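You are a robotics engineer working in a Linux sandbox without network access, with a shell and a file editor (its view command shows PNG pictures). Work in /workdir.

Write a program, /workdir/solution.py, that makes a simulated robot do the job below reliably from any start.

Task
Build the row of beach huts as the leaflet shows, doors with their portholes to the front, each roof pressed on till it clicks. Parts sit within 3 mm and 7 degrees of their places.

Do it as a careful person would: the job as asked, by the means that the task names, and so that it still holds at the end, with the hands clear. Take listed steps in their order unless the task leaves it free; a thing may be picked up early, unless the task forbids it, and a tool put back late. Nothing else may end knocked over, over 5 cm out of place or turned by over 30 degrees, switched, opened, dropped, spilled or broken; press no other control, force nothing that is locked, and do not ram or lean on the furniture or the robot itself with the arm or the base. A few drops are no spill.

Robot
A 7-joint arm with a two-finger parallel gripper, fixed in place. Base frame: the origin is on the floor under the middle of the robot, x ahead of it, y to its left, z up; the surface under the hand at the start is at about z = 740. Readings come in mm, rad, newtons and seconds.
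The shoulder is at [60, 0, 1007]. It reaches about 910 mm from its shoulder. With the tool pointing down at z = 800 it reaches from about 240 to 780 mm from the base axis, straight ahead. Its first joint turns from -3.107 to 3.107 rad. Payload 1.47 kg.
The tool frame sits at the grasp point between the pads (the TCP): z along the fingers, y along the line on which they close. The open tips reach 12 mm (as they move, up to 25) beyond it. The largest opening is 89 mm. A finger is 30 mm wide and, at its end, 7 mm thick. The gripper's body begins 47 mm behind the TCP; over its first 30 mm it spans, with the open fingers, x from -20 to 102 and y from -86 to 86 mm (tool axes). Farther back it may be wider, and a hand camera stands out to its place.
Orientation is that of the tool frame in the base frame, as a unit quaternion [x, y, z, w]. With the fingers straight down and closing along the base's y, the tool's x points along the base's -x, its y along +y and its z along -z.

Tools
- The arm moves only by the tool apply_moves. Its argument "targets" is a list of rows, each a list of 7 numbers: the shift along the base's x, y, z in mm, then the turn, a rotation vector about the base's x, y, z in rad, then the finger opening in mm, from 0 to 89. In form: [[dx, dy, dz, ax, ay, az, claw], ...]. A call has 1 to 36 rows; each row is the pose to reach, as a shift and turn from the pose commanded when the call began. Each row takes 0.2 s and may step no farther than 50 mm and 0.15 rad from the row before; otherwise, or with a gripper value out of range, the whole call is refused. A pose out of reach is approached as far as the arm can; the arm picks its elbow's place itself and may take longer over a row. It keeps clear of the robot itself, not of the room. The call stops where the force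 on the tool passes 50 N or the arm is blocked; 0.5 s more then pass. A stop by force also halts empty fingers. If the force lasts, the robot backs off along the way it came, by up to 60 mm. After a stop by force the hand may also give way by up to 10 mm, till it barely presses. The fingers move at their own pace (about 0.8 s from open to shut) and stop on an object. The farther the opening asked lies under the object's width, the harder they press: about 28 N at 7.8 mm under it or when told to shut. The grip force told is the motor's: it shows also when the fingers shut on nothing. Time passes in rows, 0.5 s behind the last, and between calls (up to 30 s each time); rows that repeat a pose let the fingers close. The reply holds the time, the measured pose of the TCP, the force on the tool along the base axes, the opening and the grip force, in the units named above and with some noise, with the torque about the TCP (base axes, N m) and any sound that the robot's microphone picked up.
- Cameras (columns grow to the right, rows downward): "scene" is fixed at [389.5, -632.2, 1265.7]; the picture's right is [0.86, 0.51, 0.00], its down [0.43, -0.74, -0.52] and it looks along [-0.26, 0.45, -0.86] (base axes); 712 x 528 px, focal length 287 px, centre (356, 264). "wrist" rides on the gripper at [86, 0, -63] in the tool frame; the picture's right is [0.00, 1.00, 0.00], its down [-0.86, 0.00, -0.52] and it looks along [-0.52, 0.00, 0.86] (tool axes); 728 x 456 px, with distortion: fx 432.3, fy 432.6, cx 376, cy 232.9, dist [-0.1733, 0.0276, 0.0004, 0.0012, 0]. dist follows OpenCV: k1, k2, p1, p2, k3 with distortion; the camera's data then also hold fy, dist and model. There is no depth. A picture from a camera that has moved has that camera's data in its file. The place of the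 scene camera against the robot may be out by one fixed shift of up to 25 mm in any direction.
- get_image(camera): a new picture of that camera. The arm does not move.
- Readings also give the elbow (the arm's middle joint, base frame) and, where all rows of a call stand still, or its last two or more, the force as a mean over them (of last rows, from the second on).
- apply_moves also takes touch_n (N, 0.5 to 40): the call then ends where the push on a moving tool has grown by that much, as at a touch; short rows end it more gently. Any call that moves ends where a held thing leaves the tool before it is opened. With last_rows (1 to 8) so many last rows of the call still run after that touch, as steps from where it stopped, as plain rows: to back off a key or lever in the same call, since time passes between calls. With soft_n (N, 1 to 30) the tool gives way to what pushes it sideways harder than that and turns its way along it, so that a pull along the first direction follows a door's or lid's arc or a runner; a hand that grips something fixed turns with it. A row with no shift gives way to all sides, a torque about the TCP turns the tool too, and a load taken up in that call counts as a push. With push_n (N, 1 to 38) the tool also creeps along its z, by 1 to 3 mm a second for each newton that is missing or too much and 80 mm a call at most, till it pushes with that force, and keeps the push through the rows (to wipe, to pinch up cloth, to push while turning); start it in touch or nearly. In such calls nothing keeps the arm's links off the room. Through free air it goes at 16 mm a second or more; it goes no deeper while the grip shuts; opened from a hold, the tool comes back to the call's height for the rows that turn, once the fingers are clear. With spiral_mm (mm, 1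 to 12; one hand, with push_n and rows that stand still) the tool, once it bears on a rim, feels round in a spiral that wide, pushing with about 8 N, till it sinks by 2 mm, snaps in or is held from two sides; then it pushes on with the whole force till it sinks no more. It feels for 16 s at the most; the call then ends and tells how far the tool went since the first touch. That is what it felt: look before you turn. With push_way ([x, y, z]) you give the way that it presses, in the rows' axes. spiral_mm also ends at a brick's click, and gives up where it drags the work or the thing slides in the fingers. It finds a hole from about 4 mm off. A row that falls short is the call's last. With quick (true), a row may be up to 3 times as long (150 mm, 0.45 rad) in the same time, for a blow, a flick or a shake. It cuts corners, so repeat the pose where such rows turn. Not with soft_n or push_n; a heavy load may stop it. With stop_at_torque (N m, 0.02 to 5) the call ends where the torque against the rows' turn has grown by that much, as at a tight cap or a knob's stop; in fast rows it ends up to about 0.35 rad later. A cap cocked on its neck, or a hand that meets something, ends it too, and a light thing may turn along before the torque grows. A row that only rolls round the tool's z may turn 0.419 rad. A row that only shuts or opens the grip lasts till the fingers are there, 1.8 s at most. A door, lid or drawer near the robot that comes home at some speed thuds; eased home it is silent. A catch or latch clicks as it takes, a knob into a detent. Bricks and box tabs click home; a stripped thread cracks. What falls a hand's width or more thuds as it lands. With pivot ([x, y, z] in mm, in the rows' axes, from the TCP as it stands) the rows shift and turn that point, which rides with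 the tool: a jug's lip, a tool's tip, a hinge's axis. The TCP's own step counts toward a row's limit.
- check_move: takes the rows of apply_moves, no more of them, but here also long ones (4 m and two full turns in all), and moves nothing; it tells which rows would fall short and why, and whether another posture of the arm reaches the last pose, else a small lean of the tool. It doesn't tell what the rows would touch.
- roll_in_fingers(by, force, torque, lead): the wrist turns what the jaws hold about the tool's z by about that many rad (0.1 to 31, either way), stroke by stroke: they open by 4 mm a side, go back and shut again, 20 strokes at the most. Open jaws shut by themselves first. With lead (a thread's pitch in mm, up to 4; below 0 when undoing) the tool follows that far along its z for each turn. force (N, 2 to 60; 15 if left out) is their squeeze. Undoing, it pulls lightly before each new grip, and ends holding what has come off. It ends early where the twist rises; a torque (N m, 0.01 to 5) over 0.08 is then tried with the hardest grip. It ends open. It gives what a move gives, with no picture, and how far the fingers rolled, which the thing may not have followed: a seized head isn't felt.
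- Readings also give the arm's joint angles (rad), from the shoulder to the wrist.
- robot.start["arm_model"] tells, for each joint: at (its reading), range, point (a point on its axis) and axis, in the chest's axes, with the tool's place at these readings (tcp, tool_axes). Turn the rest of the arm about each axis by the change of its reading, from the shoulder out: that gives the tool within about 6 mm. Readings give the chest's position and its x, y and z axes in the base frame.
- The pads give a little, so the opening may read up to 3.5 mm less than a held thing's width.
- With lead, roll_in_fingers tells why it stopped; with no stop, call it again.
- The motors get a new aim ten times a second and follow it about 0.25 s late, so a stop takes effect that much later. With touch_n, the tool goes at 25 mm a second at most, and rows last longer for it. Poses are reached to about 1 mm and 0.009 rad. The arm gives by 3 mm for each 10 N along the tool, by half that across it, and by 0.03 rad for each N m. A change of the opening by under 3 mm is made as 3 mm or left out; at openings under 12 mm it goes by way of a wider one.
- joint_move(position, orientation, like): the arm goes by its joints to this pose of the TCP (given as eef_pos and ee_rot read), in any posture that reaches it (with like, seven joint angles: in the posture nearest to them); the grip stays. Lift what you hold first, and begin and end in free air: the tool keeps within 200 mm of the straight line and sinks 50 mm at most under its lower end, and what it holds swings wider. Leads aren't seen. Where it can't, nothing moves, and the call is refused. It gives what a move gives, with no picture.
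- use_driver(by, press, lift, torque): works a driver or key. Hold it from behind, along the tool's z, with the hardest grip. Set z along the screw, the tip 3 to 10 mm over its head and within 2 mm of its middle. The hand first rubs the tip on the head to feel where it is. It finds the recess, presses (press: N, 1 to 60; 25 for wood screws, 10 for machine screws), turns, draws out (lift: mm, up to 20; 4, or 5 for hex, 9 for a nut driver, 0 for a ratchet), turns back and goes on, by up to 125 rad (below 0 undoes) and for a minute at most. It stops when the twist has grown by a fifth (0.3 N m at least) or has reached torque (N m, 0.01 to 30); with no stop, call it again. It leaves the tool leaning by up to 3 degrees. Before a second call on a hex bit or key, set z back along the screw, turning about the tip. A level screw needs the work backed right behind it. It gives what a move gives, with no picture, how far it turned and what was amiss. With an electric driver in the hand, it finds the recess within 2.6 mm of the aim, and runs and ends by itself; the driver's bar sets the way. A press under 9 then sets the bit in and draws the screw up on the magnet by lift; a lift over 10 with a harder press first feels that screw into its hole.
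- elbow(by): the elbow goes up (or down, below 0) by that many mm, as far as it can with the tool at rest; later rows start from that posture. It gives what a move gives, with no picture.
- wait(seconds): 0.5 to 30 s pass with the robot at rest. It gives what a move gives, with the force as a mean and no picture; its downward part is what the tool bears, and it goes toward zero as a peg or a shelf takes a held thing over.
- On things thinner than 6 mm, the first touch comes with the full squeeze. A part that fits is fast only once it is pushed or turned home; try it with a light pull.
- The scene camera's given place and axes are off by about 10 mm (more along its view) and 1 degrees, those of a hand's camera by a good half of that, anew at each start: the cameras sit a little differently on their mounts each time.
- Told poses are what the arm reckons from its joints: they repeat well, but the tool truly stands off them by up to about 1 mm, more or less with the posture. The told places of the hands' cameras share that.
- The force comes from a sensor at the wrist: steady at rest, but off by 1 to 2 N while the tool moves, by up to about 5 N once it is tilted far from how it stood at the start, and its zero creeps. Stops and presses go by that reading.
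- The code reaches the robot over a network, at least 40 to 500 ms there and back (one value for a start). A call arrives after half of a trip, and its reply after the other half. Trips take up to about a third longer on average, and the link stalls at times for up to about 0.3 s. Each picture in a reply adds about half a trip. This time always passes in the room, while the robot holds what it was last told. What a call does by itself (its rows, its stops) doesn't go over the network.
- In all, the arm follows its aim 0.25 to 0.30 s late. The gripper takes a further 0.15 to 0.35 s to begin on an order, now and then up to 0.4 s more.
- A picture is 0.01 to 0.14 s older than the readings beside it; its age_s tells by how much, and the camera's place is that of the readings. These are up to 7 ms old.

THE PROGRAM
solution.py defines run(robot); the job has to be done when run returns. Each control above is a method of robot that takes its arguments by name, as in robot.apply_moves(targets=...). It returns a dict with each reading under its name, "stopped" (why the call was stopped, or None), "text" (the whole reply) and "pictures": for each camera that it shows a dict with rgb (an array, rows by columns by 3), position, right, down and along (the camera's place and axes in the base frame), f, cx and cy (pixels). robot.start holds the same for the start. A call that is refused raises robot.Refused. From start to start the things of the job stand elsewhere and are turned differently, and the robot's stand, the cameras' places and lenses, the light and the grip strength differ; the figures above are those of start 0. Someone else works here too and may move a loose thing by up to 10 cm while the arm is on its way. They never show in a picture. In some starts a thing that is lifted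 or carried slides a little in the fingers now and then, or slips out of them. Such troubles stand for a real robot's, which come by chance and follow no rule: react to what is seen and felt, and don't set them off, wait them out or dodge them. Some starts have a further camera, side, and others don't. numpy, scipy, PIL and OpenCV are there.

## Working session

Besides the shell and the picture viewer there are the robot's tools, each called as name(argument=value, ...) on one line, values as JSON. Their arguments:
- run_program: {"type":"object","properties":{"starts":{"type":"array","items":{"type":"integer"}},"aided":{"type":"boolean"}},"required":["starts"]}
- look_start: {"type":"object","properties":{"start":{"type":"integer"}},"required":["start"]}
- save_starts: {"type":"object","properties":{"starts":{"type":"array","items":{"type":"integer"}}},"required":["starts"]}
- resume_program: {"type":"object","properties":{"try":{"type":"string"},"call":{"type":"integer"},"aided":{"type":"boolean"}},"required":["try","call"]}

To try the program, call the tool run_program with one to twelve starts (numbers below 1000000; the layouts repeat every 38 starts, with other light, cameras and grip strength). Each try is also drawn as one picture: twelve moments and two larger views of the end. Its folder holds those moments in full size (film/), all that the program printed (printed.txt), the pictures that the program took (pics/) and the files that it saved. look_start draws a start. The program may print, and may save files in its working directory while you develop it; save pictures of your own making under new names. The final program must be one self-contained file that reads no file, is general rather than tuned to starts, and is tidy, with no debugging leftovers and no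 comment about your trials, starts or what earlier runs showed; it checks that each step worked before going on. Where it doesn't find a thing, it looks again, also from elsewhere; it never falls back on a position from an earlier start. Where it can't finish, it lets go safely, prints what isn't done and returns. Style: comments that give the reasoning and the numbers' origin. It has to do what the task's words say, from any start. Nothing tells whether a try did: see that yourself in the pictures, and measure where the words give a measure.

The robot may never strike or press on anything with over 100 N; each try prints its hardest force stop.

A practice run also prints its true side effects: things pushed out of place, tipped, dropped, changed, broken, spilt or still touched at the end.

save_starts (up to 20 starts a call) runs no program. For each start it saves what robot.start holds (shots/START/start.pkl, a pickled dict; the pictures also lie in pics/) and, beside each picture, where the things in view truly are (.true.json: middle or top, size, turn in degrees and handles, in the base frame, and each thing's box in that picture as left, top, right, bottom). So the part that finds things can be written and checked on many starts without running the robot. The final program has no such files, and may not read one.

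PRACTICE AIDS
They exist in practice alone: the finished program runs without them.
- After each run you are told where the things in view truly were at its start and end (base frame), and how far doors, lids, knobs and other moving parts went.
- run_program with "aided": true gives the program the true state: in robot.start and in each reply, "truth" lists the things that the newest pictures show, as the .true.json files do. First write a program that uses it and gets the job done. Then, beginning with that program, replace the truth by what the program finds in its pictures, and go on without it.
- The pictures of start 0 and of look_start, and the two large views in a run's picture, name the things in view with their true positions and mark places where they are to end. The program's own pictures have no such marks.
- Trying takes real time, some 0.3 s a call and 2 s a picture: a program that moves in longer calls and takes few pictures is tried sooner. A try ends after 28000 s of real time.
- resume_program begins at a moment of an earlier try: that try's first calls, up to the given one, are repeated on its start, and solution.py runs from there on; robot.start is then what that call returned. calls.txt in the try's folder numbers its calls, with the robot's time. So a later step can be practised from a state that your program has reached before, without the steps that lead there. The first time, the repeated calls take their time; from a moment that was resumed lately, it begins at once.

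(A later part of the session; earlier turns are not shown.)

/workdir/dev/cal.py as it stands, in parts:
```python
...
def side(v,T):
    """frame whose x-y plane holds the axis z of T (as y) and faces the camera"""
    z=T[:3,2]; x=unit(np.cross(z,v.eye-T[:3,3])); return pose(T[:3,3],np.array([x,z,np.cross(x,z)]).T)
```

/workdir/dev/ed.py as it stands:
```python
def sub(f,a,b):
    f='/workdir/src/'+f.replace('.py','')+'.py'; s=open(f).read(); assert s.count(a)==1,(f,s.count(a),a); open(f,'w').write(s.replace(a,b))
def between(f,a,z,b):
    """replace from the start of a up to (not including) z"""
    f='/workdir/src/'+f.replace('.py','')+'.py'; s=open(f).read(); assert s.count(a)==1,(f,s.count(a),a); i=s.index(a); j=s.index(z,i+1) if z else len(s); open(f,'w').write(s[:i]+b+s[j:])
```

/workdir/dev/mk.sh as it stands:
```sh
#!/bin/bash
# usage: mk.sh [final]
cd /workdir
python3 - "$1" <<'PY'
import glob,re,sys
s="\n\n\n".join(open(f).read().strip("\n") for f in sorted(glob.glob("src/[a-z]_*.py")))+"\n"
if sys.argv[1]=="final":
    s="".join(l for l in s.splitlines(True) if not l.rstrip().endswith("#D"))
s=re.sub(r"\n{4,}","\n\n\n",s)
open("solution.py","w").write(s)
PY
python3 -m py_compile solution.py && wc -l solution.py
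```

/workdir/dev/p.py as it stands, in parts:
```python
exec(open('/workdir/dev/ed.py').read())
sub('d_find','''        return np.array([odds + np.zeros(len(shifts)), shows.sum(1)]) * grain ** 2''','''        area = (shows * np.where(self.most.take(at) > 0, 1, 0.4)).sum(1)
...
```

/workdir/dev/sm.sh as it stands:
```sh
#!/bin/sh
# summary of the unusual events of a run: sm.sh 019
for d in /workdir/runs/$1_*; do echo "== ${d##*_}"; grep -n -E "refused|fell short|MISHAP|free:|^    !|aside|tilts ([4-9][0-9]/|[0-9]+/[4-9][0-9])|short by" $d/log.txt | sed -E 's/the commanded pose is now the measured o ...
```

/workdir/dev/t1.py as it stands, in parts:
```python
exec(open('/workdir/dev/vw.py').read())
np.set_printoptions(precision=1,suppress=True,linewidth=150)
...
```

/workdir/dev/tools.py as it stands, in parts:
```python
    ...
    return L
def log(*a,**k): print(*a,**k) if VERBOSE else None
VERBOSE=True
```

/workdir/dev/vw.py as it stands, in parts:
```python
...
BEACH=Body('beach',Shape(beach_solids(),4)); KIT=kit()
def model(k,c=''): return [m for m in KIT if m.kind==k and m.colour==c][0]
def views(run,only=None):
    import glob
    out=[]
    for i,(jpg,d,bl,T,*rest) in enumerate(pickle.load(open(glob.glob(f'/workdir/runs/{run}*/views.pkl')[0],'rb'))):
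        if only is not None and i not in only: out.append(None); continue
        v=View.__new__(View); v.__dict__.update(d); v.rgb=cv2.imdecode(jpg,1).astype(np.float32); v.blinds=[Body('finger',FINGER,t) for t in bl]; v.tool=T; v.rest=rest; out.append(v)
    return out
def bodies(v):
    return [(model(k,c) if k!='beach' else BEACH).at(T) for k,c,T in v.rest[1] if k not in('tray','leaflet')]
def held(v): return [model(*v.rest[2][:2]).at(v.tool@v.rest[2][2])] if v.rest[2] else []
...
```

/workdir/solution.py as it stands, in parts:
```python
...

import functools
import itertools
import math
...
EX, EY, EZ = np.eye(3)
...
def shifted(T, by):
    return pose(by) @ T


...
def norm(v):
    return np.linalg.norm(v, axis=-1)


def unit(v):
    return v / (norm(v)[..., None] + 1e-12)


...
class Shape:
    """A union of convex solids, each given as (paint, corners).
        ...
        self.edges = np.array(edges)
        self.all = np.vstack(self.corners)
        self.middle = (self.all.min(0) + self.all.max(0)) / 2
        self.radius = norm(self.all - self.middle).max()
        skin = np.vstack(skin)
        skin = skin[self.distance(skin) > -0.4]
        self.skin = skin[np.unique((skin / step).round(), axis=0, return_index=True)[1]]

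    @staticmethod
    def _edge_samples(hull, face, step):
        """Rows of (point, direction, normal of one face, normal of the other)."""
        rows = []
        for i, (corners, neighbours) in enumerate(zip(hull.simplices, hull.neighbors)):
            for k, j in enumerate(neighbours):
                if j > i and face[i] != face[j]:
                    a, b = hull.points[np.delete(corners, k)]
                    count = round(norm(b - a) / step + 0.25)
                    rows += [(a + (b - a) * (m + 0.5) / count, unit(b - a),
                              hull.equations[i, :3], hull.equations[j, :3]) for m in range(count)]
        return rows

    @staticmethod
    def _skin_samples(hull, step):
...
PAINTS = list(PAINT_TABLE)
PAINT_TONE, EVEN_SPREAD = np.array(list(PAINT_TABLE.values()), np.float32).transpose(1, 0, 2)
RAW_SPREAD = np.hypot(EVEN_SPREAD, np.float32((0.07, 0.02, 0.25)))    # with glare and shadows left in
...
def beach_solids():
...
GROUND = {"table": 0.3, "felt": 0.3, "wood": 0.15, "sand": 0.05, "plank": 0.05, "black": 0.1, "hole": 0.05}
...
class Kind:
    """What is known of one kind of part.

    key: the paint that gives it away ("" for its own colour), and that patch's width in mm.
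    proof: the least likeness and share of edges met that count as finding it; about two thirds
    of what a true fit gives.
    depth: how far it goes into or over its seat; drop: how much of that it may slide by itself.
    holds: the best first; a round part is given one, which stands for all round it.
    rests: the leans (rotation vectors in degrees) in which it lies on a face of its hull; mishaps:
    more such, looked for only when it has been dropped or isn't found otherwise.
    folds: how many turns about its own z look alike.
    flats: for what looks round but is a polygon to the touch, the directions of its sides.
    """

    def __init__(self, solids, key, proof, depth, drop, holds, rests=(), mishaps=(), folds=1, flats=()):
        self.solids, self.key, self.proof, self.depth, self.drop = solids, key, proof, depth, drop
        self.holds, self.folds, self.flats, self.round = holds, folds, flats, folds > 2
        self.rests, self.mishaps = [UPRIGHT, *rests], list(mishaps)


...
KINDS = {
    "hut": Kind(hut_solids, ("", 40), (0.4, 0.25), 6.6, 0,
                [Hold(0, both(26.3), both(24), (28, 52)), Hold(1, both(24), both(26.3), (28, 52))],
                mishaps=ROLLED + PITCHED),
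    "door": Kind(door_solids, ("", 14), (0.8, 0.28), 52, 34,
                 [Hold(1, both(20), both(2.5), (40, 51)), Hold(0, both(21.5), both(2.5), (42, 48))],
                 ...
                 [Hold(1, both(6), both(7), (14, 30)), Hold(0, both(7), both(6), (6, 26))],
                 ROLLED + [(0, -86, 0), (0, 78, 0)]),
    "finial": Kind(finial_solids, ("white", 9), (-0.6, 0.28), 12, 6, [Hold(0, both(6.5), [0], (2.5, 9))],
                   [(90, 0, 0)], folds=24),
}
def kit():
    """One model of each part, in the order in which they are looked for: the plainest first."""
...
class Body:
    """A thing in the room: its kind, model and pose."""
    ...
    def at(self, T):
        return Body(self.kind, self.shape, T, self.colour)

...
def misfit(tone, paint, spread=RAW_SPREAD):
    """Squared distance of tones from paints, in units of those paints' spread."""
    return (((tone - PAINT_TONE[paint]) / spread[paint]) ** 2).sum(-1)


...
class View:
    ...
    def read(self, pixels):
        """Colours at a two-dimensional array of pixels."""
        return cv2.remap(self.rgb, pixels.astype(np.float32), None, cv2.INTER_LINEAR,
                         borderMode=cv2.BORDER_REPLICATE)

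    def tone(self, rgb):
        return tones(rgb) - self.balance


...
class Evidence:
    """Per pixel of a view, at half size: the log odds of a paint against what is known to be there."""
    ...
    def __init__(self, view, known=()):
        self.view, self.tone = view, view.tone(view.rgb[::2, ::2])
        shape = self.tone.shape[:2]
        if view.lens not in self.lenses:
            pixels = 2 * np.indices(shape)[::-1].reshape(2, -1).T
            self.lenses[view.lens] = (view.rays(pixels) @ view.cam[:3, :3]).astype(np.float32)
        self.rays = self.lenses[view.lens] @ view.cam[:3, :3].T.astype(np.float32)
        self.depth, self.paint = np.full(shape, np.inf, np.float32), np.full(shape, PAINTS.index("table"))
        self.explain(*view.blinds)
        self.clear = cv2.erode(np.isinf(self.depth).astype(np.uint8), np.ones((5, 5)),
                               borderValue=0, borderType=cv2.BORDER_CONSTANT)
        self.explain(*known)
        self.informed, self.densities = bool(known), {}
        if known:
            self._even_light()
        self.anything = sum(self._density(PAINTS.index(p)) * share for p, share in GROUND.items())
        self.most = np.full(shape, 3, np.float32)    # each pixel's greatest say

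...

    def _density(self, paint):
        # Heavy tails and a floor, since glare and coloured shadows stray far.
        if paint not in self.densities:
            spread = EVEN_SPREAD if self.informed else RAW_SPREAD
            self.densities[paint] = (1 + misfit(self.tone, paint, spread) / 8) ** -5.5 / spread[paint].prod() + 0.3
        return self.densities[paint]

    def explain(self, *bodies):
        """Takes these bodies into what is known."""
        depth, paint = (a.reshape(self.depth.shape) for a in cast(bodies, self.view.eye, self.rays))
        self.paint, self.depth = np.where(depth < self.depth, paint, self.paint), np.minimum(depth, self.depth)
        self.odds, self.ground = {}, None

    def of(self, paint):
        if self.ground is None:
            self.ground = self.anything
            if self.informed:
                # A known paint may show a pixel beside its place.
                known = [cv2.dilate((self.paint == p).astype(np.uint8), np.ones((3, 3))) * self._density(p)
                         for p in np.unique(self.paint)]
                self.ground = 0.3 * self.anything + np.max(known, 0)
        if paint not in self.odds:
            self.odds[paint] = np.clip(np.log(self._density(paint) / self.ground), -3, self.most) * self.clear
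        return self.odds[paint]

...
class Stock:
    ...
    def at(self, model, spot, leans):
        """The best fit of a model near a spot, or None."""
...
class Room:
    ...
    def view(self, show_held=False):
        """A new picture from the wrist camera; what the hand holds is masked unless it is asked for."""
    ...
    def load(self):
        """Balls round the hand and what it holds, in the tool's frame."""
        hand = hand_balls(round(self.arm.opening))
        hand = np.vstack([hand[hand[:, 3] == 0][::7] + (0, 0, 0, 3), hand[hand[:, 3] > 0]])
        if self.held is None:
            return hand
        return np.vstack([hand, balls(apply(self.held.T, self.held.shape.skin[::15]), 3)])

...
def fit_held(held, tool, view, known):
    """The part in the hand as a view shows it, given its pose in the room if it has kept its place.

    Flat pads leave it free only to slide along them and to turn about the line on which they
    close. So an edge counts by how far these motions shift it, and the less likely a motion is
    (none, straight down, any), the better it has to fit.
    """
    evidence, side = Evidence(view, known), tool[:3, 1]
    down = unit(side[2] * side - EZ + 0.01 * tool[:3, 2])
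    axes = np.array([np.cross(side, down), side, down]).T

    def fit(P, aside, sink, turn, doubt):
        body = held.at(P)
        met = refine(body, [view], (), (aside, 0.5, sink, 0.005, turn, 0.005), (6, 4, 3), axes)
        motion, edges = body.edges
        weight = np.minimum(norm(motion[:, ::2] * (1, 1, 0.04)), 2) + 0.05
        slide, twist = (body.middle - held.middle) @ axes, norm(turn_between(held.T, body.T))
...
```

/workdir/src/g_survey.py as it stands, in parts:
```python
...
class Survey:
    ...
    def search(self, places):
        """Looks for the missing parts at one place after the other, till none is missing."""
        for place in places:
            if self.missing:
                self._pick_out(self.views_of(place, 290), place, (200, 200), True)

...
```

```bash
cd /workdir; export OMP_NUM_THREADS=1 OPENBLAS_NUM_THREADS=1; cp solution.py /tmp/old_solution.py; cat dev/tools.py | head -8; cat > /tmp/e4.py <<'EOF'
exec(open('/workdir/dev/ed.py').read())
sub('d_find', '''        self.informed, self.densities = bool(known), {}
''', '''        self.informed, self.tint = bool(known), 0.0    # tint: of the light on what is looked for
''')
sub('d_find', '''        self.anything = sum(self._density(PAINTS.index(p)) * share for p, share in GROUND.items())
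''', '''        self.density = functools.lru_cache(None)(functools.partial(self._density, self.tone, self.informed))
        self.anything = sum(self.density(PAINTS.index(p)) * share for p, share in GROUND.items())
''')
between('d_find', '''    def _density(self, paint):''', '''    def explain(''', '''    @staticmethod
    def _density(tone, informed, paint):
        # Heavy tails and a floor, since glare and coloured shadows stray far.
        spread = EVEN_SPREAD if informed else RAW_SPREAD
        return (1 + misfit(tone, paint, spread) / 8) ** -5.5 / spread[paint].prod() + 0.3

''')
sub('d_find', "np.ones((3, 3))) * self._density(p)", "np.ones((3, 3))) * self.density(p)")
sub('d_find', '''            self.odds[paint] = np.clip(np.log(self._density(paint) / self.ground), -3, self.most) * self.clear
''', '''            density = self._density(self.tone - self.tint, self.informed, paint)
            self.odds[paint] = np.clip(np.log(density / self.ground), -3, self.most) * self.clear
''')
sub('i_build', '''    evidence, side = Evidence(view, known), tool[:3, 1]
''', '''    evidence, view, side = Evidence(view, known), copy.copy(view), tool[:3, 1]
    # The part is in the hand's shade, in a light whose colour shows on the black fingers.
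    black = PAINTS.index("black")
    light = np.median(view.tone(view.rgb[::2, ::2][evidence.paint == black]), 0) - PAINT_TONE[black]
    evidence.tint = light * np.float32((0.65, 0, 1)) - np.float32((0, 0, KINDS[held.kind].shade))
    view.balance = view.balance + evidence.tint
''')
sub('a_geom', 'import functools\n', 'import copy\nimport functools\n')
sub('b_kit', '''    flats: for what looks round''', '''    shade: how much darker it looks between the fingers (in lightness, see tones).
    flats: for what looks round''')
sub('b_kit', "rests=(), mishaps=(), folds=1, flats=()):", "rests=(), mishaps=(), folds=1, shade=0.3, flats=()):")
sub('b_kit', "self.holds, self.folds, self.flats, self.round = holds, folds, flats, folds > 2", "self.holds, self.folds, self.shade, self.flats, self.round = holds, folds, shade, flats, folds > 2")
sub('b_kit', "ROLLED + [(0, -86, 0), (0, 78, 0)]),", "ROLLED + [(0, -86, 0), (0, 78, 0)], shade=0.8),")
sub('b_kit', "[(90, 0, 0)], folds=24),", "[(90, 0, 0)], folds=24, shade=1.0),")
EOF
python3 /tmp/e4.py; sh dev/mk.sh
cat > dev/hf.py <<'EOF'
# held-part fits on logged views: as logged, and with the prior raised as if it had slid
import sys
src=open('/workdir/dev/vw.py').read()
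exec(src)
exec(open(sys.argv[1]).read().replace('def log(','def log0('))
KIT=kit(); BEACH=Body('beach',Shape(beach_solids(),4))
def log(*a,**k): pass
rows=pickle.load(open('/tmp/rows.pkl','rb')); import collections
by=collections.defaultdict(list); n=collections.Counter()
for r in rows:
    n[r[2]]+=1
    if r[2] in ('finial','gull') or n[r[2]]%4==0: by[r[0]].append(r[1])
out=[]
for run,idx in by.items():
    L=light(run); V=views(run,set(idx))
    for i in idx:
        v=V[i]; k,c,T=L[i+1].rest[2]
        if run=='022_start124' and 85<=i<=94: T=L[86].rest[2][2]
        h=model(k,c).at(v.tool@T); side=v.tool[:3,1]; down=unit(side[2]*side-EZ+0.01*v.tool[:3,2])
        e=[]
        for s in (0,3,9):
            f=fit_held(h.at(shifted(h.T,-s*down)),v.tool,v,bodies(v)); e+=[norm(f.middle-h.middle),f.worth]
        out.append((run,i,k,*e))
for k in ('finial','gull','roof','parasol','door','hut'):
    a=np.array([o[3:] for o in out if o[2]==k])
    print(k,len(a),'errors >1.2mm',(a[:,::2]>1.2).sum(0),'>3',(a[:,::2]>3).sum(0),'worth min/median',a[:,1].min().round(2),np.median(a[:,1]).round(2))
print([(o[0][4:],o[1],o[2],*np.round(o[3::2],1).tolist()) for o in out if max(o[3::2])>3][:14])
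EOF
(timeout 560 python3 dev/hf.py /tmp/old_solution.py > /tmp/o1.txt 2>&1 &  timeout 560 python3 dev/hf.py solution.py > /tmp/o2.txt 2>&1; wait); cat /tmp/o1.txt; echo; cat /tmp/o2.txt
```

```text
import pickle,sys,os
exec(''.join(open(f'/workdir/src/{f}').read() for f in sorted(os.listdir('/workdir/src')) if f.endswith('.py') and f[0] in 'abcdefghij'))
np.set_printoptions(precision=2,suppress=True,linewidth=200)
def draw(view,bodies,others=(),box_=None,sc=3,gain=200.,dots=True):
    if box_ is None:
        px=np.vstack([view.project(apply(b.T,b.shape.all)) for b in bodies]); lo=np.maximum(px.min(0)-10,0).astype(int); hi=np.minimum(px.max(0)+10,view.size).astype(int)
    else: lo,hi=np.array(box_[:2]),np.array(box_[2:])
    if (hi-lo).min()<5: return np.zeros((10,10,3),np.uint8)
2387 solution.py
finial 56 errors >1.2mm [2 5 7] >3 [2 2 7] worth min/median -0.04 0.27
gull 9 errors >1.2mm [0 5 5] >3 [0 1 5] worth min/median 0.07 0.34
roof 11 errors >1.2mm [0 0 0] >3 [0 0 0] worth min/median 0.68 0.85
parasol 2 errors >1.2mm [0 1 0] >3 [0 0 0] worth min/median 0.42 0.44
door 10 errors >1.2mm [0 0 0] >3 [0 0 0] worth min/median 0.71 0.83
hut 9 errors >1.2mm [0 0 0] >3 [0 0 0] worth min/median 0.7 0.76
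[('start108', 132, 'gull', 0.1, 3.0, 3.6), ('start60', 100, 'finial', 0.1, 0.1, 9.2), ('start60', 120, 'gull', 0.1, 3.0, 6.9), ('start85', 113, 'finial', 0.1, 1.3, 8.8), ('start119', 113, 'gull', 0.1, 3.0, 9.0), ('start120', 142, 'gull', 0.1, 2.9, 9.0), ('start121', 135, 'gull', 0.1, 3.0, 6.9), ('start124', 85, 'finial', 0.1, 3.0, 8.9), ('start124', 87, 'finial', 15.6, 15.7, 9.0), ('start124', 89, 'finial', 21.6, 0.1, 0.2), ('start124', 115, 'finial', 0.0, 0.1, 9.0), ('start124', 116, 'finial', 0.0, 3.0, 9.2), ('start124', 117, 'finial', 0.0, 0.0, 9.1)]

finial 56 errors >1.2mm [1 1 1] >3 [0 0 0] worth min/median 0.41 0.66
gull 9 errors >1.2mm [1 2 2] >3 [1 1 1] worth min/median 0.27 0.37
roof 11 errors >1.2mm [0 0 0] >3 [0 0 0] worth min/median 0.84 0.91
parasol 2 errors >1.2mm [0 1 0] >3 [0 0 0] worth min/median 0.55 0.6
door 10 errors >1.2mm [0 0 0] >3 [0 0 0] worth min/median 0.71 0.84
hut 9 errors >1.2mm [0 0 0] >3 [0 0 0] worth min/median 0.58 0.75
[('start108', 132, 'gull', 0.0, 3.0, 3.6), ('start120', 142, 'gull', 3.0, 3.0, 3.0)]
```

```bash
cd /workdir; python3 dev/lg.py 022_start122 | awk '$1>=329 && $1<=362' | cut -c1-210; cat dev/lg.py | head -30; grep -n "refused" runs/022_start122/log.txt | cut -c1-130 | head -24
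```

```text
332 parasol 0/0 v160 t1 s2 b0.29 in-0.5
343 boat 10/10 v165 t1 s2 b0.41 in0.4
354 gull 20/20 v170 t1 s2  in-1.8
# compact log: one line a move; full lines from 'a' to 'b' on request
import sys,glob,re
L=open(glob.glob(f'/workdir/runs/{sys.argv[1]}*/log.txt')[-1]).read().split('\n')
if len(sys.argv)>2:
    for r in sys.argv[2:]:
        a,b=map(int,r.split('-'))
        for i in range(a,min(b+1,len(L))): print(i,re.sub(r'\s+',' ',L[i]).replace('[ ','[').replace('. ',' ').replace('.]',']')[:150])
    sys.exit()
out=[];cur=None
for i,l in enumerate(L):
    if re.match(r'\S.*: cost',l):
        cur=[f"{i} {l.split(': cost')[0].split(' on the')[0] + (' ASIDE' if 'aside' in l else '')} {re.search('tilts (.*?) ',l)[1]} v{l.split()[-1]}",0,0,[],9]; out.append(cur)
    elif cur:
        s=l.strip()
        if s.startswith('tap'): cur[1]+=1
        elif s.startswith('held'):
            cur[2]+=1
            if 'SLID' in s: cur[3].append('S'+re.sub(r'\s+',' ',[p for p in s[4:].split('|') if '*' in p][0]).split(']')[0].strip(' [').split()[-1])
        elif s.startswith('beach'): cur[4]=min(cur[4],float(s.split()[-1]))
        elif 'MISHAP' in s: cur[3].append('!!'+s.split(': ')[1].split(' call')[0])
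        elif s.startswith('in:'): cur[3].append('in'+s.split()[2])
        elif s.startswith(('found','find','free','short','low way')): cur[3].append(re.sub(r'\s+',' ',s)[:45])
        elif s.startswith('! stopped'): cur[3].append(s[2:50])
        if 'pressed' in s: cur[3].append('P'+re.search(r'pressed (\d+)',s)[1])
for c in out: print(c[0],f't{c[1]} s{c[2]}',f'b{c[4]}' if c[4]<.42 else '',*c[3])
14:    refused 1 [-0.37  0.8   0.87  1.3  -0.69  1.12 -0.92] [-1.54 -0.88  0.    2.82  0.    1.2  -1.94]
15:    refused 0 [-0.91 -0.04  0.39  2.06 -0.35  1.16 -1.43] [-1.54 -0.88  0.    2.82  0.    1.2  -1.94]
16:    refused 1 [-0.91 -0.04  0.39  2.06 -0.35  1.16 -1.43] [-1.54 -0.88  0.    2.82  0.    1.2  -1.94]
17:    refused 0 [-1.16 -0.46  0.15  2.45 -0.2   1.18 -1.66] [-1.54 -0.88  0.    2.82  0.    1.2  -1.94]
18:    refused 1 [-1.16 -0.46  0.15  2.45 -0.2   1.18 -1.66] [-1.54 -0.88  0.    2.82  0.    1.2  -1.94]
19:    refused 0 [-1.16 -0.46  0.15  2.45 -0.2   1.18 -1.66] [-1.35 -0.67  0.07  2.64 -0.1   1.19 -1.8 ]
20:    refused 1 [-1.11 -0.46  0.1   2.45 -0.22  1.19 -1.64] [-1.54 -0.88  0.    2.82  0.    1.2  -1.94]
21:    refused 0 [-1.11 -0.46  0.1   2.45 -0.22  1.19 -1.64] [-1.32 -0.67  0.05  2.64 -0.11  1.19 -1.79]
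22:    refused 1 [-1.16 -0.49  0.14  2.21 -0.19  1.44 -1.72] [-1.54 -0.89  0.    2.57  0.    1.46 -1.94]
23:    refused 0 [-1.16 -0.49  0.14  2.21 -0.19  1.44 -1.72] [-1.35 -0.69  0.07  2.39 -0.09  1.45 -1.83]
24:    refused 1 [-1.16 -0.48  0.14  2.21 -0.19  1.44 -1.72] [-1.54 -0.88  0.    2.82  0.    1.2  -1.94]
25:    refused 0 [-1.16 -0.48  0.14  2.21 -0.19  1.44 -1.72] [-1.35 -0.68  0.07  2.52 -0.09  1.32 -1.83]
26:    refused 1 [-1.16 -0.48  0.14  2.21 -0.19  1.44 -1.72] [-1.54 -0.88  0.    2.82  0.    1.2  -1.94]
27:    refused 0 [-1.16 -0.48  0.14  2.21 -0.19  1.44 -1.72] [-1.35 -0.68  0.07  2.52 -0.09  1.32 -1.83]
28:    refused 1 [-1.14 -0.43  0.12  1.91 -0.2   1.68 -1.76] [-1.54 -0.89  0.    2.57  0.    1.46 -1.94]
29:    refused 0 [-1.14 -0.43  0.12  1.91 -0.2   1.68 -1.76] [-1.34 -0.66  0.06  2.24 -0.1   1.57 -1.85]
30:    refused 1 [-1.12 -0.31  0.12  1.53 -0.23  1.94 -1.8 ] [-1.54 -0.89  0.    2.57  0.    1.46 -1.94]
31:    refused 0 [-1.33 -0.6   0.06  2.06 -0.11  1.7  -1.87] [-1.54 -0.89  0.    2.57  0.    1.46 -1.94]
144:    refused 1 [-1.25  1.15 -0.31  0.37 -0.04  2.02 -0.85] [ 0.    0.08 -0.9   2.66  1.65  1.39 -2.69]
145:    refused 0 [-1.25  1.15 -0.31  0.37 -0.04  2.02 -0.85] [-0.62  0.61 -0.61  1.51  0.81  1.7  -1.77]
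146:    refused 1 [-1.25  1.15 -0.31  0.37 -0.04  2.02 -0.85] [ 0.    0.08 -0.9   2.66  1.65  1.39 -2.69]
147:    refused 0 [-1.25  1.15 -0.31  0.37 -0.04  2.02 -0.85] [-0.62  0.61 -0.61  1.51  0.81  1.7  -1.77]
148:    refused 1 [-1.25  1.15 -0.31  0.37 -0.04  2.02 -0.85] [ 0.    0.08 -0.9   2.66  1.65  1.39 -2.69]
149:    refused 0 [-1.25  1.15 -0.31  0.37 -0.04  2.02 -0.85] [-0.62  0.61 -0.61  1.51  0.81  1.7  -1.77]
```

run_program(starts=[126,128,130,132,134])

```text
start 126: the program ran to its end; ended at 1721 s after 705 calls; force stops 0; side effects: none; picture: runs/023_start126/film.png
truly, at the start (base frame, mm): model beach middle [514.0, 142.0, 756.0], turned -89.0 degrees; red beach hut middle [437.0, 386.0, 774.0], turned 168.0 degrees; yellow hut door middle [495.0, -80.0, 775.0], turned -90.0 degrees; finial middle [304.0, 129.0, 760.0], turned -160.0 degrees; yellow beach hut middle [402.0, 597.0, 774.0], turned -104.0 degrees; blue hut door middle [555.0, -80.0, 775.0], turned -90.0 degrees; finial middle [431.0, -155.0, 770.0], turned 14.0 degrees; green beach hut middle [347.0, 432.0, 774.0], turned 151.0 degrees; red hut door middle [495.0, -150.0, 775.0], turned -90.0 degrees; finial middle [402.0, -155.0, 768.0], turned -61.0 degrees; blue beach hut middle [381.0, 512.0, 774.0], turned -104.0 degrees; green hut door middle [555.0, -150.0, 775.0], turned -90.0 degrees; finial middle [463.0, -201.0, 768.0], turned 165.0 degrees; rowing boat middle [304.0, -194.0, 751.0], turned -150.0 degrees; gull post middle [370.0, -340.0, 768.0], turned 1.0 degrees; parasol middle [351.0, -283.0, 778.0], turned -45.0 degrees
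truly, at the end (base frame, mm): model beach middle [514.0, 142.0, 756.0], turned -89.0 degrees; red beach hut middle [552.0, 254.0, 786.0], turned -89.0 degrees; yellow hut door middle [532.0, 253.0, 785.0], turned -89.0 degrees; finial middle [553.0, 254.0, 843.0], turned -171.0 degrees; yellow beach hut middle [553.0, 180.0, 786.0], turned -89.0 degrees; blue hut door middle [534.0, 180.0, 785.0], turned -89.0 degrees; finial middle [553.0, 180.0, 843.0], turned 89.0 degrees; green beach hut middle [554.0, 106.0, 786.0], turned -89.0 degrees; red hut door middle [535.0, 106.0, 785.0], turned -89.0 degrees; finial middle [554.0, 106.0, 843.0], turned -12.0 degrees; blue beach hut middle [556.0, 32.0, 786.0], turned -89.0 degrees; green hut door middle [536.0, 32.0, 785.0], turned -89.0 degrees; finial middle [556.0, 32.0, 843.0], turned 164.0 degrees; rowing boat middle [465.0, 237.0, 764.0], turned -89.0 degrees; gull post middle [469.0, 24.0, 779.0], turned -89.0 degrees; parasol middle [468.0, 97.0, 780.0], turned 150.0 degrees
finial: the hand was stopped on its way.
While setting a part down: the hand was stopped on its way.
boat: it slipped out of the fingers.
parasol: it slipped out of the fingers.
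parasol: it didn't stay as it was set down.
The row of beach huts is built.

start 128: the program ran to its end; ended at 2155 s after 939 calls; force stops 0; side effects: none; picture: runs/023_start128/film.png
truly, at the start (base frame, mm): model beach middle [519.0, -1.0, 756.0], turned -77.0 degrees; red beach hut middle [484.0, 227.0, 774.0], turned -89.0 degrees; yellow hut door middle [545.0, -230.0, 775.0], turned -90.0 degrees; finial middle [333.0, -151.0, 760.0], turned 134.0 degrees; yellow beach hut middle [395.0, 402.0, 774.0], turned -89.0 degrees; blue hut door middle [605.0, -230.0, 775.0], turned -90.0 degrees; finial middle [449.0, -363.0, 768.0], turned -75.0 degrees; green beach hut middle [397.0, 226.0, 774.0], turned -89.0 degrees; red hut door middle [545.0, -300.0, 775.0], turned -90.0 degrees; finial middle [480.0, -305.0, 770.0], turned -90.0 degrees; blue beach hut middle [396.0, 314.0, 774.0], turned -89.0 degrees; green hut door middle [605.0, -300.0, 775.0], turned -90.0 degrees; finial middle [524.0, -343.0, 768.0], turned 71.0 degrees; rowing boat middle [664.0, -341.0, 751.0], turned -55.0 degrees; gull post middle [336.0, -414.0, 768.0], turned -53.0 degrees; parasol middle [548.0, -489.0, 770.0], turned -160.0 degrees
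truly, at the end (base frame, mm): model beach middle [583.0, 10.0, 756.0], turned -76.0 degrees; red beach hut middle [596.0, 128.0, 786.0], turned -77.0 degrees; yellow hut door middle [576.0, 124.0, 785.0], turned -77.0 degrees; finial middle [647.0, -88.0, 843.0], turned 157.0 degrees; yellow beach hut middle [613.0, 56.0, 786.0], turned -76.0 degrees; blue hut door middle [593.0, 52.0, 785.0], turned -76.0 degrees; finial middle [613.0, 56.0, 843.0], turned 28.0 degrees; green beach hut middle [630.0, -16.0, 786.0], turned -76.0 degrees; red hut door middle [611.0, -21.0, 785.0], turned -76.0 degrees; finial middle [595.0, 128.0, 843.0], turned -39.0 degrees; blue beach hut middle [647.0, -89.0, 786.0], turned -76.0 degrees; green hut door middle [628.0, -93.0, 785.0], turned -76.0 degrees; finial middle [630.0, -16.0, 843.0], turned 103.0 degrees; rowing boat middle [515.0, 92.0, 764.0], turned -76.0 degrees; gull post middle [565.0, -116.0, 779.0], turned -77.0 degrees; parasol middle [548.0, -45.0, 780.0], turned -136.0 degrees
red door: it slipped out of the fingers.
finial: the hand was stopped on its way.
While setting a part down: the hand was stopped on its way.
boat: it slipped out of the fingers.
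boat: it slipped out of the fingers.
boat: the hand was stopped on its way.
The row of beach huts is built.

start 130: the program ran to its end; ended at 1262 s after 578 calls; force stops 0; side effects: none; picture: runs/023_start130/film.png
truly, at the start (base frame, mm): model beach middle [475.0, -337.0, 756.0], turned -143.0 degrees; red beach hut middle [590.0, -106.0, 774.0], turned -129.0 degrees; yellow hut door middle [293.0, -477.0, 775.0], turned -135.0 degrees; finial middle [233.0, -687.0, 760.0], turned -165.0 degrees; yellow beach hut middle [648.0, 64.0, 774.0], turned -104.0 degrees; blue hut door middle [336.0, -520.0, 775.0], turned -135.0 degrees; finial middle [243.0, -474.0, 768.0], turned 147.0 degrees; green beach hut middle [522.0, -52.0, 774.0], turned -129.0 degrees; red hut door middle [244.0, -527.0, 775.0], turned -135.0 degrees; finial middle [199.0, -444.0, 768.0], turned 8.0 degrees; blue beach hut middle [578.0, 17.0, 774.0], turned -129.0 degrees; green hut door middle [286.0, -569.0, 775.0], turned -135.0 degrees; finial middle [149.0, -486.0, 768.0], turned -100.0 degrees; rowing boat middle [241.0, -263.0, 751.0], turned 30.0 degrees; gull post middle [252.0, -625.0, 776.0], turned -115.0 degrees; parasol middle [72.0, -427.0, 770.0], turned -47.0 degrees
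truly, at the end (base frame, mm): model beach middle [475.0, -337.0, 756.0], turned -143.0 degrees; red beach hut middle [587.0, -301.0, 786.0], turned -142.0 degrees; yellow hut door middle [575.0, -285.0, 785.0], turned -142.0 degrees; finial middle [587.0, -301.0, 843.0], turned -128.0 degrees; yellow beach hut middle [528.0, -346.0, 786.0], turned -143.0 degrees; blue hut door middle [515.0, -330.0, 785.0], turned -142.0 degrees; finial middle [470.0, -391.0, 843.0], turned -170.0 degrees; green beach hut middle [469.0, -390.0, 786.0], turned -143.0 degrees; red hut door middle [458.0, -375.0, 785.0], turned -143.0 degrees; finial middle [527.0, -346.0, 843.0], turned 37.0 degrees; blue beach hut middle [410.0, -435.0, 786.0], turned -142.0 degrees; green hut door middle [398.0, -419.0, 785.0], turned -142.0 degrees; finial middle [411.0, -436.0, 843.0], turned -163.0 degrees; rowing boat middle [521.0, -241.0, 764.0], turned -143.0 degrees; gull post middle [352.0, -370.0, 779.0], turned -143.0 degrees; parasol middle [410.0, -326.0, 780.0], turned -23.0 degrees
The row of beach huts is built.

start 132: the program ran to its end; ended at 1244 s after 592 calls; force stops 0; side effects: none; picture: runs/023_start132/film.png
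truly, at the start (base frame, mm): model beach middle [444.0, -315.0, 756.0], turned -137.0 degrees; red beach hut middle [569.0, -78.0, 774.0], turned -125.0 degrees; yellow hut door middle [242.0, -454.0, 775.0], turned -136.0 degrees; finial middle [82.0, -595.0, 768.0], turned 168.0 degrees; yellow beach hut middle [600.0, 116.0, 774.0], turned -125.0 degrees; blue hut door middle [284.0, -497.0, 775.0], turned -136.0 degrees; finial middle [115.0, -452.0, 768.0], turned -49.0 degrees; green beach hut middle [498.0, -28.0, 774.0], turned -125.0 degrees; red hut door middle [191.0, -502.0, 775.0], turned -136.0 degrees; finial middle [137.0, -515.0, 768.0], turned -100.0 degrees; blue beach hut middle [549.0, 44.0, 774.0], turned -125.0 degrees; green hut door middle [233.0, -545.0, 775.0], turned -136.0 degrees; finial middle [169.0, -476.0, 768.0], turned 172.0 degrees; rowing boat middle [-20.0, -439.0, 751.0], turned 0.0 degrees; gull post middle [113.0, -628.0, 776.0], turned -68.0 degrees; parasol middle [20.0, -518.0, 778.0], turned 79.0 degrees
truly, at the end (base frame, mm): model beach middle [444.0, -315.0, 756.0], turned -137.0 degrees; red beach hut middle [552.0, -268.0, 786.0], turned -137.0 degrees; yellow hut door middle [539.0, -254.0, 785.0], turned -137.0 degrees; finial middle [499.0, -319.0, 843.0], turned -143.0 degrees; yellow beach hut middle [499.0, -319.0, 786.0], turned -137.0 degrees; blue hut door middle [485.0, -304.0, 785.0], turned -137.0 degrees; finial middle [552.0, -269.0, 843.0], turned 30.0 degrees; green beach hut middle [444.0, -369.0, 786.0], turned -137.0 degrees; red hut door middle [431.0, -354.0, 785.0], turned -137.0 degrees; finial middle [390.0, -419.0, 843.0], turned -76.0 degrees; blue beach hut middle [390.0,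 -419.0, 786.0], turned -137.0 degrees; green hut door middle [377.0, -404.0, 785.0], turned -138.0 degrees; finial middle [444.0, -368.0, 843.0], turned -132.0 degrees; rowing boat middle [482.0, -215.0, 764.0], turned -137.0 degrees; gull post middle [325.0, -361.0, 779.0], turned -137.0 degrees; parasol middle [379.0, -311.0, 780.0], turned 163.0 degrees
The row of beach huts is built.

start 134: the program ran to its end; ended at 1291 s after 601 calls; force stops 0; side effects: none; picture: runs/023_start134/film.png
truly, at the start (base frame, mm): model beach middle [481.0, -347.0, 756.0], turned -146.0 degrees; red beach hut middle [570.0, -118.0, 774.0], turned -134.0 degrees; yellow hut door middle [293.0, -477.0, 775.0], turned -135.0 degrees; finial middle [279.0, -665.0, 760.0], turned -58.0 degrees; yellow beach hut middle [630.0, 69.0, 774.0], turned -134.0 degrees; blue hut door middle [336.0, -520.0, 775.0], turned -135.0 degrees; finial middle [167.0, -477.0, 768.0], turned 171.0 degrees; green beach hut middle [507.0, -57.0, 774.0], turned -134.0 degrees; red hut door middle [244.0, -527.0, 775.0], turned -135.0 degrees; finial middle [237.0, -489.0, 768.0], turned -35.0 degrees; blue beach hut middle [569.0, 6.0, 774.0], turned -134.0 degrees; green hut door middle [286.0, -569.0, 775.0], turned -135.0 degrees; finial middle [195.0, -438.0, 768.0], turned 51.0 degrees; rowing boat middle [191.0, -396.0, 764.0], turned -135.0 degrees; gull post middle [182.0, -659.0, 776.0], turned 135.0 degrees; parasol middle [106.0, -559.0, 778.0], turned 43.0 degrees
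truly, at the end (base frame, mm): model beach middle [439.0, -314.0, 756.0], turned -148.0 degrees; red beach hut middle [554.0, -288.0, 786.0], turned -147.0 degrees; yellow hut door middle [544.0, -271.0, 785.0], turned -147.0 degrees; finial middle [554.0, -289.0, 843.0], turned -10.0 degrees; yellow beach hut middle [492.0, -328.0, 786.0], turned -148.0 degrees; blue hut door middle [482.0, -311.0, 785.0], turned -148.0 degrees; finial middle [492.0, -328.0, 843.0], turned -155.0 degrees; green beach hut middle [430.0, -367.0, 786.0], turned -148.0 degrees; red hut door middle [419.0, -350.0, 785.0], turned -148.0 degrees; finial middle [367.0, -408.0, 843.0], turned -11.0 degrees; blue beach hut middle [367.0, -407.0, 786.0], turned -147.0 degrees; green hut door middle [356.0, -391.0, 785.0], turned -147.0 degrees; finial middle [430.0, -368.0, 843.0], turned 73.0 degrees; rowing boat middle [494.0, -223.0, 764.0], turned -148.0 degrees; gull post middle [314.0, -338.0, 779.0], turned -148.0 degrees; parasol middle [377.0, -298.0, 780.0], turned 32.0 degrees
The row of beach huts is built.
```

```bash
cd /workdir; sh dev/sm.sh 023 | cut -c1-150 | grep -v refused; grep -n "find beach" runs/023*/log.txt | cut -c1-100; for s in 126 128; do grep -n -B5 -A16 "finial: the hand was stopped" runs/023_start$s/log.txt | cut -c1-150 | sed 's/  */ /g'; done
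```

```text
== start126
196: MISHAP finial: the hand was stopped on its way call 438
198: free: the hand was stopped on its way
239: ! stopped in row 5: the held thing left the tool; [] [ 0.5 -0.3 -0.4] 50.3 528
240: MISHAP boat: it slipped out of the fingers call 529
259: ! stopped in row 5: the held thing left the tool; [] [ 0.9 -1. -0.1] 32.5 574
260: MISHAP parasol: it slipped out of the fingers call 574
276:parasol aside parasol: cost 2.3 tilts 14/16 w40.0 rise 0 call 612
281:parasol aside parasol: cost 6.5 tilts 63/24 w40.0 rise 0 call 632
286: MISHAP parasol: it didn't stay as it was set down call 656
288:parasol: cost 5.3 tilts 50/40 w40.0 rise 0 call 663
== start128
83: ! stopped in row 3: the held thing left the tool; [] [ 0.7 0. -0.4] 0.0 238
84: MISHAP red door: it slipped out of the fingers call 238
221: MISHAP finial: the hand was stopped on its way call 493
223: free: the hand was stopped on its way
260: ! the held thing left the tool; ['heard: thud'] [1. 0.8 1. ] 51.3 578
261: MISHAP boat: it slipped out of the fingers call 581
317: ! the held thing left the tool; ['heard: thud'] [2.3 1.5 0.9] 50.8 766
318: MISHAP boat: it slipped out of the fingers call 769
334:boat: cost 7.4 tilts 13/50 w58.7 rise 0 call 864
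337: MISHAP boat: the hand was stopped on its way call 876
== start130
== start132
== start134
runs/023_start126/log.txt:1:    find beach 0.50 [ 0.1 -2.4  3.9]
runs/023_start126/log.txt:2:    find beach 0.13 [ 4.7 -6.3 -4.3]
runs/023_start128/log.txt:1:    find beach 0.60 [-2.2 -4.  -3.7]
runs/023_start128/log.txt:2:    find beach 0.54 [67.  12.1 -0.1]
runs/023_start128/log.txt:3:    find beach 0.16 [-4.   3.1  0.3]
runs/023_start130/log.txt:1:    find beach 0.55 [ 6.3  1.5 -5.3]
runs/023_start130/log.txt:2:    find beach 0.20 [-2.3  3.3  2. ]
runs/023_start132/log.txt:1:    find beach 0.57 [ 0.2 14.7 -8.1]
runs/023_start132/log.txt:2:    find beach 0.15 [3.8 3.9 0.7]
runs/023_start134/log.txt:1:    find beach 0.53 [ 16.3 -16.1  -0. ]
runs/023_start134/log.txt:2:    find beach 0.10 [-46.8  32.6   1.7]
runs/023_start134/log.txt:3:    find beach 0.47 [ 4.9  1.5 -1.6]
runs/023_start134/log.txt:4:    find beach 0.18 [-7.1 -1.8 -0.7]
191- seen finial [0. 0.4 0. ] [ 0. -0. 0.3] 0.6 0.46
192- sits [ 0.4 -0.1 0. ] [-0.2 0. 0. ]
193-finial on the roof on the green hut: cost 1.2 tilts 10/10 w13.0 rise 3 call 427 view 93
194- seen finial [-0.1 -0.2 -0.6] [ -0. -0. -11.5] 2.2 0.53
195- grip 12.8 13.0 [ 0.4 0.2 -0.3] [0.2 0.3 0.5]
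196: MISHAP finial: the hand was stopped on its way call 438 view 95
197- held [0.1 0.1 0.1] 0.1 2.5 0.69* | [0. 0.1 0.2] 0.0 2.5 0.61 | [ 0.8 0.1 -0.4] -0.2 2.5 0.51 | 
198- free: the hand was stopped on its way
199-found boat [ 334. -215. -10.] 0 1.8 0.5
200-found finial [ 296. -115. 7.] 0 1.8 0.54
201-found finial [343. -55. 7.] 0 1.5 0.55
202-missing
203-finial on the roof on the green hut: cost 1.3 tilts 10/10 w13.0 rise 3 call 455 view 99
204- seen finial [ 0.4 -0.4 -0.7] [-0. 0. -0.9] 1.9 0.49
205- grip 12.8 13.0 [ 0.6 -0.4 -0.2] [ 0.2 -0.4 0.1]
206- held [0.2 0.1 0.1] 0.0 2.1 0.70* | [0. 0.1 0.3] 0.0 2.2 0.63 | [ 0.8 0. -0.8] -0.3 2.1 0.52 | 
207- beach [ 0.2 -0.2 -0.6] 0.36
208- host [-0.1 -0. 0.1] 0.56 416
209- held [ 0. -0. -0.] 0.1 1.8 0.67* | [ 0. -0. -0.] 0.0 1.8 0.60 | [ 0.4 -0. -0.5] 0.1 1.8 0.50 | 
210- beach [ 0. -0. 0.2] 0.34
211- host [-0.1 -0. 0.1] 0.51 346
212- tap [0. 0.] left 3.6 of 10.0 [ 0.8 -0.4 -0.1] [-0.3 -0.2]
216- seen finial [-0.4 0.1 0. ] [-0. -0. -3.5] -0.0 0.45
217- sits [-0.2 0.4 0. ] [ 0.1 -0.1 0. ]
218-finial on the roof on the blue hut: cost 1.5 tilts 10/10 w13.0 rise 4 call 483 view 110
219- seen finial [0.2 0.6 0.4] [-0. -0. -0.2] 2.8 0.45
220- grip 12.9 13.0 [ 0.6 0.4 -0.8] [-0. -0.3 0. ]
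221: MISHAP finial: the hand was stopped on its way call 493 view 112
222- held [-0.3 -0. -0.3] -0.1 2.7 0.67* | [0. 0.3 1.3] 0.0 2.5 0.35 | [-0.5 -0.1 -0.3] -0.1 2.7 0.50 | 
223- free: the hand was stopped on its way
224-found finial [ 98. -280. -2.] 0 0.1 0.56
225-missing
226-finial on the roof on the blue hut: cost 1.4 tilts 10/10 w13.0 rise 4 call 512 view 117
227- seen finial [0.2 0.6 0.4] [-0. -0. -2.3] 2.8 0.53
228- grip 12.9 13.0 [ 0.2 0.5 -0.5] [-0.3 0.3 -0.1]
229- held [-0.1 -0.1 -0.2] -0.0 1.9 0.59* | [-0. -0.1 -0.3] -0.0 1.9 0.51 | [ 0.3 -0.1 -0.5] -0.5 1.9 0.41 | 
230- beach [ 0.4 0.5 -0. ] 0.51
231- host [ 0.2 -0. 0.2] 0.73 468
232- held [-0. -0. -0.1] -0.1 1.5 0.54* | [-0. -0. -0.1] -0.0 1.5 0.48 | [ 0.5 0. -0.5] -0.8 1.5 0.38 | 
233- beach [ 0.1 0.1 -0.1] 0.53
234- host [0.1 0.1 0. ] 0.76 376
235- tap [0. 0.] left 6.4 of 8.0 [ 0.2 0.1 -0.5] [ 0.2 -0. ]
236- tap [0.7 0. ] left 7.2 of 8.0 [ 0.2 0.2 -0.3] [0.4 0.2]
237- tap [-0.5 -0.5] left 6.3 of 8.0 [ 0.4 0.1 -0.7] [0.3 0. ]
```

```bash
cd /workdir; export OMP_NUM_THREADS=1 OPENBLAS_NUM_THREADS=1; sed -n '425,442p' runs/023_start126/calls.txt | cut -c1-200; sed -n '255,345p' runs/023_start128/log.txt | grep -v "missing\|refused" | cut -c1-130 | sed 's/  */ /g'; python3 - <<'EOF'
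import pickle,numpy as np
s=pickle.load(open('/workdir/shots/12/start.pkl','rb')); print(np.array(s['arm_model']['range']).T)
EOF
```

```text
425 969.0 s apply_moves
426 970.4 s apply_moves
427 970.7 s get_image
428 988.9 s apply_moves
429 989.9 s apply_moves
430 990.2 s get_image
431 994.9 s apply_moves
432 995.2 s get_image
433 996.9 s apply_moves
434 999.5 s apply_moves
435 1000.9 s apply_moves
436 1003.3 s apply_moves
437 1005.1 s apply_moves
438 1006.5 s apply_moves
439 1008.6 s apply_moves
440 1008.8 s get_image
441 1012.1 s apply_moves
442 1014.7 s apply_moves
 seen finial [-0.2 -0.1 0. ] [-0. -0. -2.6] 0.1 0.56
 sits [-0.3 -0. 0. ] [ 0.1 0.2 -0. ]
boat: cost 1.6 tilts 0/0 w58.7 rise 0 call 566 view 124
 seen boat [-0.3 -0.4 0.3] [-0. 0. -0.1] 2.6 0.54
 grip 59.1 58.7 [ 0.3 0.3 -0.8] [-0.1 -0. 0.6]
 ! the held thing left the tool; the commanded pose is now the measured one ['heard: thud'] [1. 0.8 1. ] 51.3 578
 MISHAP boat: it slipped out of the fingers call 581 view 126
 beach [ 0.3 -0.2 -0.6] 0.32
found boat [269. 35. -10.] 0 2.6 0.57
buoy: cost 0.7 tilts 0/0 w32.4 rise 0 call 672 view 165
 seen buoy [ 0.5 0.4 -0.2] [-0. -0. -0.2] 2.7 0.67
 grip 32.4 32.4 [ 0.4 0.2 -0.8] [ 0.1 0.2 -0.1]
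 held [-0.1 -0.1 -0.6] -0.4 2.1 0.81* | [ 0.2 -0.1 -0.9] -0.2 2.1 0.75 | [ 0.6 -0. -1.3] -0.5 2.0 0.66 | 
 beach [-0.6 -0.1 0.3] 0.33
 held [ 0.1 0. -0.1] -0.2 2.4 0.86* | [ 0.1 0. -0.2] -0.1 2.4 0.79 | [ 0.7 0. -0.8] -0.2 2.4 0.69 | 
 beach [-0. -0.1 -0.5] 0.25
 tap [0. 0.] left 5.9 of 12.2 [ 0.8 0. -1.2] [-0. 0.4]
 in: left -0.3 [0.2 0.1 1.7]
 seen buoy [-0. -0.4 0.2] [ 0. -0. -0.] 2.6 0.70
 sits [-0.1 -0.4 0.2] [ 0. -0. 0.]
parasol: cost 0.1 tilts 0/0 w40.0 rise 0 call 697 view 170
 seen parasol [-0.3 0.2 0.1] [ 0.1 -0.1 -0.1] 2.7 0.68
 grip 38.9 40.0 [ 0.5 0.1 -0.5] [0.2 0.2 0.1]
 held [ 0.2 -0. 0.1] 0.2 1.8 0.63* | [ 0.1 -0. 0.1] 0.1 1.8 0.56 | [ 0.3 -0. 0. ] 0.4 1.8 0.46 | 
 beach [ 0.1 -0.3 0.6] 0.42
 held [ 0.1 0. -0. ] 0.1 2.0 0.64* | [ 0. 0. -0.] 0.1 2.0 0.57 | [ 0.2 0. -0.1] 0.2 2.0 0.47 | 
 beach [-0.1 -0.1 -0.2] 0.33
 tap [0. 0.] left 3.9 of 10.0 [ 0.9 0.2 -0.7] [ 0.4 -0.2]
 in: left -0.5 [0. 0. 1.7]
 seen parasol [0.4 0.3 0.1] [ 0.1 -0.1 0.1] 2.6 0.65
 sits [ 0.5 -0. 0.1] [ 0.1 -0.1 0. ]
gull: cost 2.1 tilts 20/20 w14.0 rise 0 call 720 view 175
 seen gull [ 0.4 0.7 -0. ] [ 0. -0. 2.4] 2.1 0.29
 grip 14.0 14.0 [ 0.7 0. -0.6] [0.2 0.3 0.6]
 held [0.1 0.1 0.1] 0.2 2.1 0.42* | [0.1 0. 0.3] 0.0 2.1 0.35 | [ 0.9 0.2 -0.2] 0.2 2.0 0.26 | 
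 beach [0.3 0. 0.5] 0.39
 held [ 0. 0. -0.1] 0.0 2.0 0.45* | [-0. -0.1 2. ] -0.0 2.0 0.29 | [ 0.9 -0.1 -0.8] -3.6 2.2 0.26 | 
 beach [ 0.2 0.2 -0.5] 0.33
 tap [0. 0.] left 5.2 of 8.0 [ 0.8 0.3 -0.7] [-0.1 -0.1]
 in: left 5.2 [ 0.7 0.7 -0.3]
 tap [ 0.2 -0.7] left 1.5 of 8.0 [ 0.7 -0.2 -0.9] [-0.1 0.3]
 in: left -1.6 [-0.2 0.5 -0.4]
 seen gull [ 1. -2. 0.] [0. 0. 0.4] 0.6 0.27
 beach [-0.6 0.6 -0.4] 0.37
 seen gull [ 0.3 0.6 -1.4] [-0. 0. 1.9] 1.4 0.27
 sits [ 0.1 0.6 -1.1] [-0. 0. 1.8]
boat: cost 2.3 tilts 0/0 w58.7 rise 0 call 752 view 183
 seen boat [ 0.4 -0.4 0.1] [-0.1 -0.1 -0.2] 2.7 0.61
 grip 59.1 58.7 [ 1.1 0.2 -0.7] [-0.2 0.4 -0.1]
 ! the held thing left the tool; the commanded pose is now the measured one ['heard: thud'] [2.3 1.5 0.9] 50.8 766
 MISHAP boat: it slipped out of the fingers call 769 view 185
 beach [ 0.9 -0.4 0.1] 0.44
found boat [219. 32. -9.] 37 2.6 0.5
boat: cost 7.4 tilts 13/50 w58.7 rise 0 call 864 view 224
 seen boat [ 0.5 -0.7 0.1] [-0.1 -0.1 -0.1] 2.8 0.56
 grip 59.1 58.7 [ 0.8 -0.1 -0.9] [ 0.2 -0.5 -0.2]
 MISHAP boat: the hand was stopped on its way call 876 view 226
 held [-0.1 0. -0.1] 0.0 2.8 0.72* | [-0. 0. -0.2] 0.0 2.8 0.66 | [ 0. 0.1 -0.5] -1.2 2.8 0.56 | 
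 held [0.1 0.2 0.3] -0.1 2.2 0.62* | [ 0.3 -0. 2.1] -0.1 2.3 0.61 | [-0. -0. 2.] -2.1 2.2 0.53 | 
 seen boat [-0.4 0.7 -0.1] [ 0. -0. 0.1] 2.5 0.59
 seen boat [-0.4 -0.1 -2.5] [ 0. -0. -0.1] 2.7 0.60
boat: cost 3.5 tilts 0/0 w58.7 rise 0 call 896 view 232
 seen boat [ 0.1 0.2 -0.1] [ 0. -0.1 -0.1] 2.7 0.57
 grip 59.1 58.7 [ 0.7 -0.1 -0.8] [-0. 0.1 0.1]
 held [-0.1 -0.1 -0.1] 0.5 2.4 0.74* | [-0.1 -0.1 -0.2] 0.2 2.4 0.65 | [-0.1 -0.1 -0.1] 1.0 2.4 0.59 | 
[[-3.05433 -2.02458 -3.05433 -0.05236 -3.05433 -1.65806 -3.05433]
 [ 3.05433  2.05949  3.05433  3.15905  3.05433  3.10669  3.05433]]
```

```bash
cd /workdir; export OMP_NUM_THREADS=1; python3 - <<'EOF'
import glob,re,collections
n=collections.Counter(); s=collections.defaultdict(list)
for f in sorted(glob.glob('runs/0*/log.txt')):
    r=int(f[5:8])
    if r<14 or r in(17,18,21): continue
    L=open(f).read().split('\n'); cur=None
    for i,l in enumerate(L):
        m=re.match(r'(\S.*?): cost.* w(\S+)',l)
        if m:
            name=m[1].split(' aside ')[-1] if ' aside ' in m[1] else m[1].split(' on the')[0]
            cur=(name.split()[-1],m[2])
        if l.strip().startswith('grip') and cur: n[cur]+=1; g=i
        if 'MISHAP' in l and 'slipped' in l: s[cur].append((f[5:8]+f[14:17].strip('/l'), 'jump' if 'row' not in L[i-1] and '!' in L[i-1] else re.search(r'row (\d+)',L[i-1])[1] if 'row' in L[i-1] else '?', 'T'*('thud' in L[i-1])))
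for k in sorted(n): print(k,n[k],len(s[k]),*[':'.join(x) for x in s[k]])
EOF
sed -n '572,582p;760,770p' runs/023_start128/calls.txt | tr '\n' ';'
```

```text
('boat', '26.6') 7 0
('boat', '58.7') 46 4 01957:24:T 023126:5: 023128:jump:T 023128:jump:T
('buoy', '32.4') 32 0
('buoy', '35.0') 3 0
('door', '43.0') 6 0
('door', '5.0') 131 5 01420:5: 0150:3: 02085:5: 022122:5: 023128:3:
('finial', '13.0') 154 4 0158:4: 01638:3: 02051:7:T 022120:15:T
('finial', '36') 1 0
('finial', '39') 1 0
('gull', '14.0') 41 1 022120:18:
('hut', '52.6') 129 1 02055:21:
('parasol', '40.0') 33 1 023126:5:
('roof', '57.0') 129 0
572 1248.5 s apply_moves;573 1249.8 s apply_moves;574 1252.2 s apply_moves;575 1253.9 s apply_moves;576 1255.3 s apply_moves;577 1257.4 s apply_moves;578 1260.2 s joint_move;579 1262.0 s joint_move;580 1267.2 s joint_move;581 1269.3 s apply_moves;582 1271.0 s apply_moves;760 1688.8 s apply_moves;761 1690.1 s apply_moves;762 1692.4 s apply_moves;763 1694.1 s apply_moves;764 1695.4 s apply_moves;765 1697.5 s apply_moves;766 1699.7 s joint_move;767 1701.2 s joint_move;768 1705.8 s joint_move;769 1708.0 s apply_moves;770 1709.7 s apply_moves;
```

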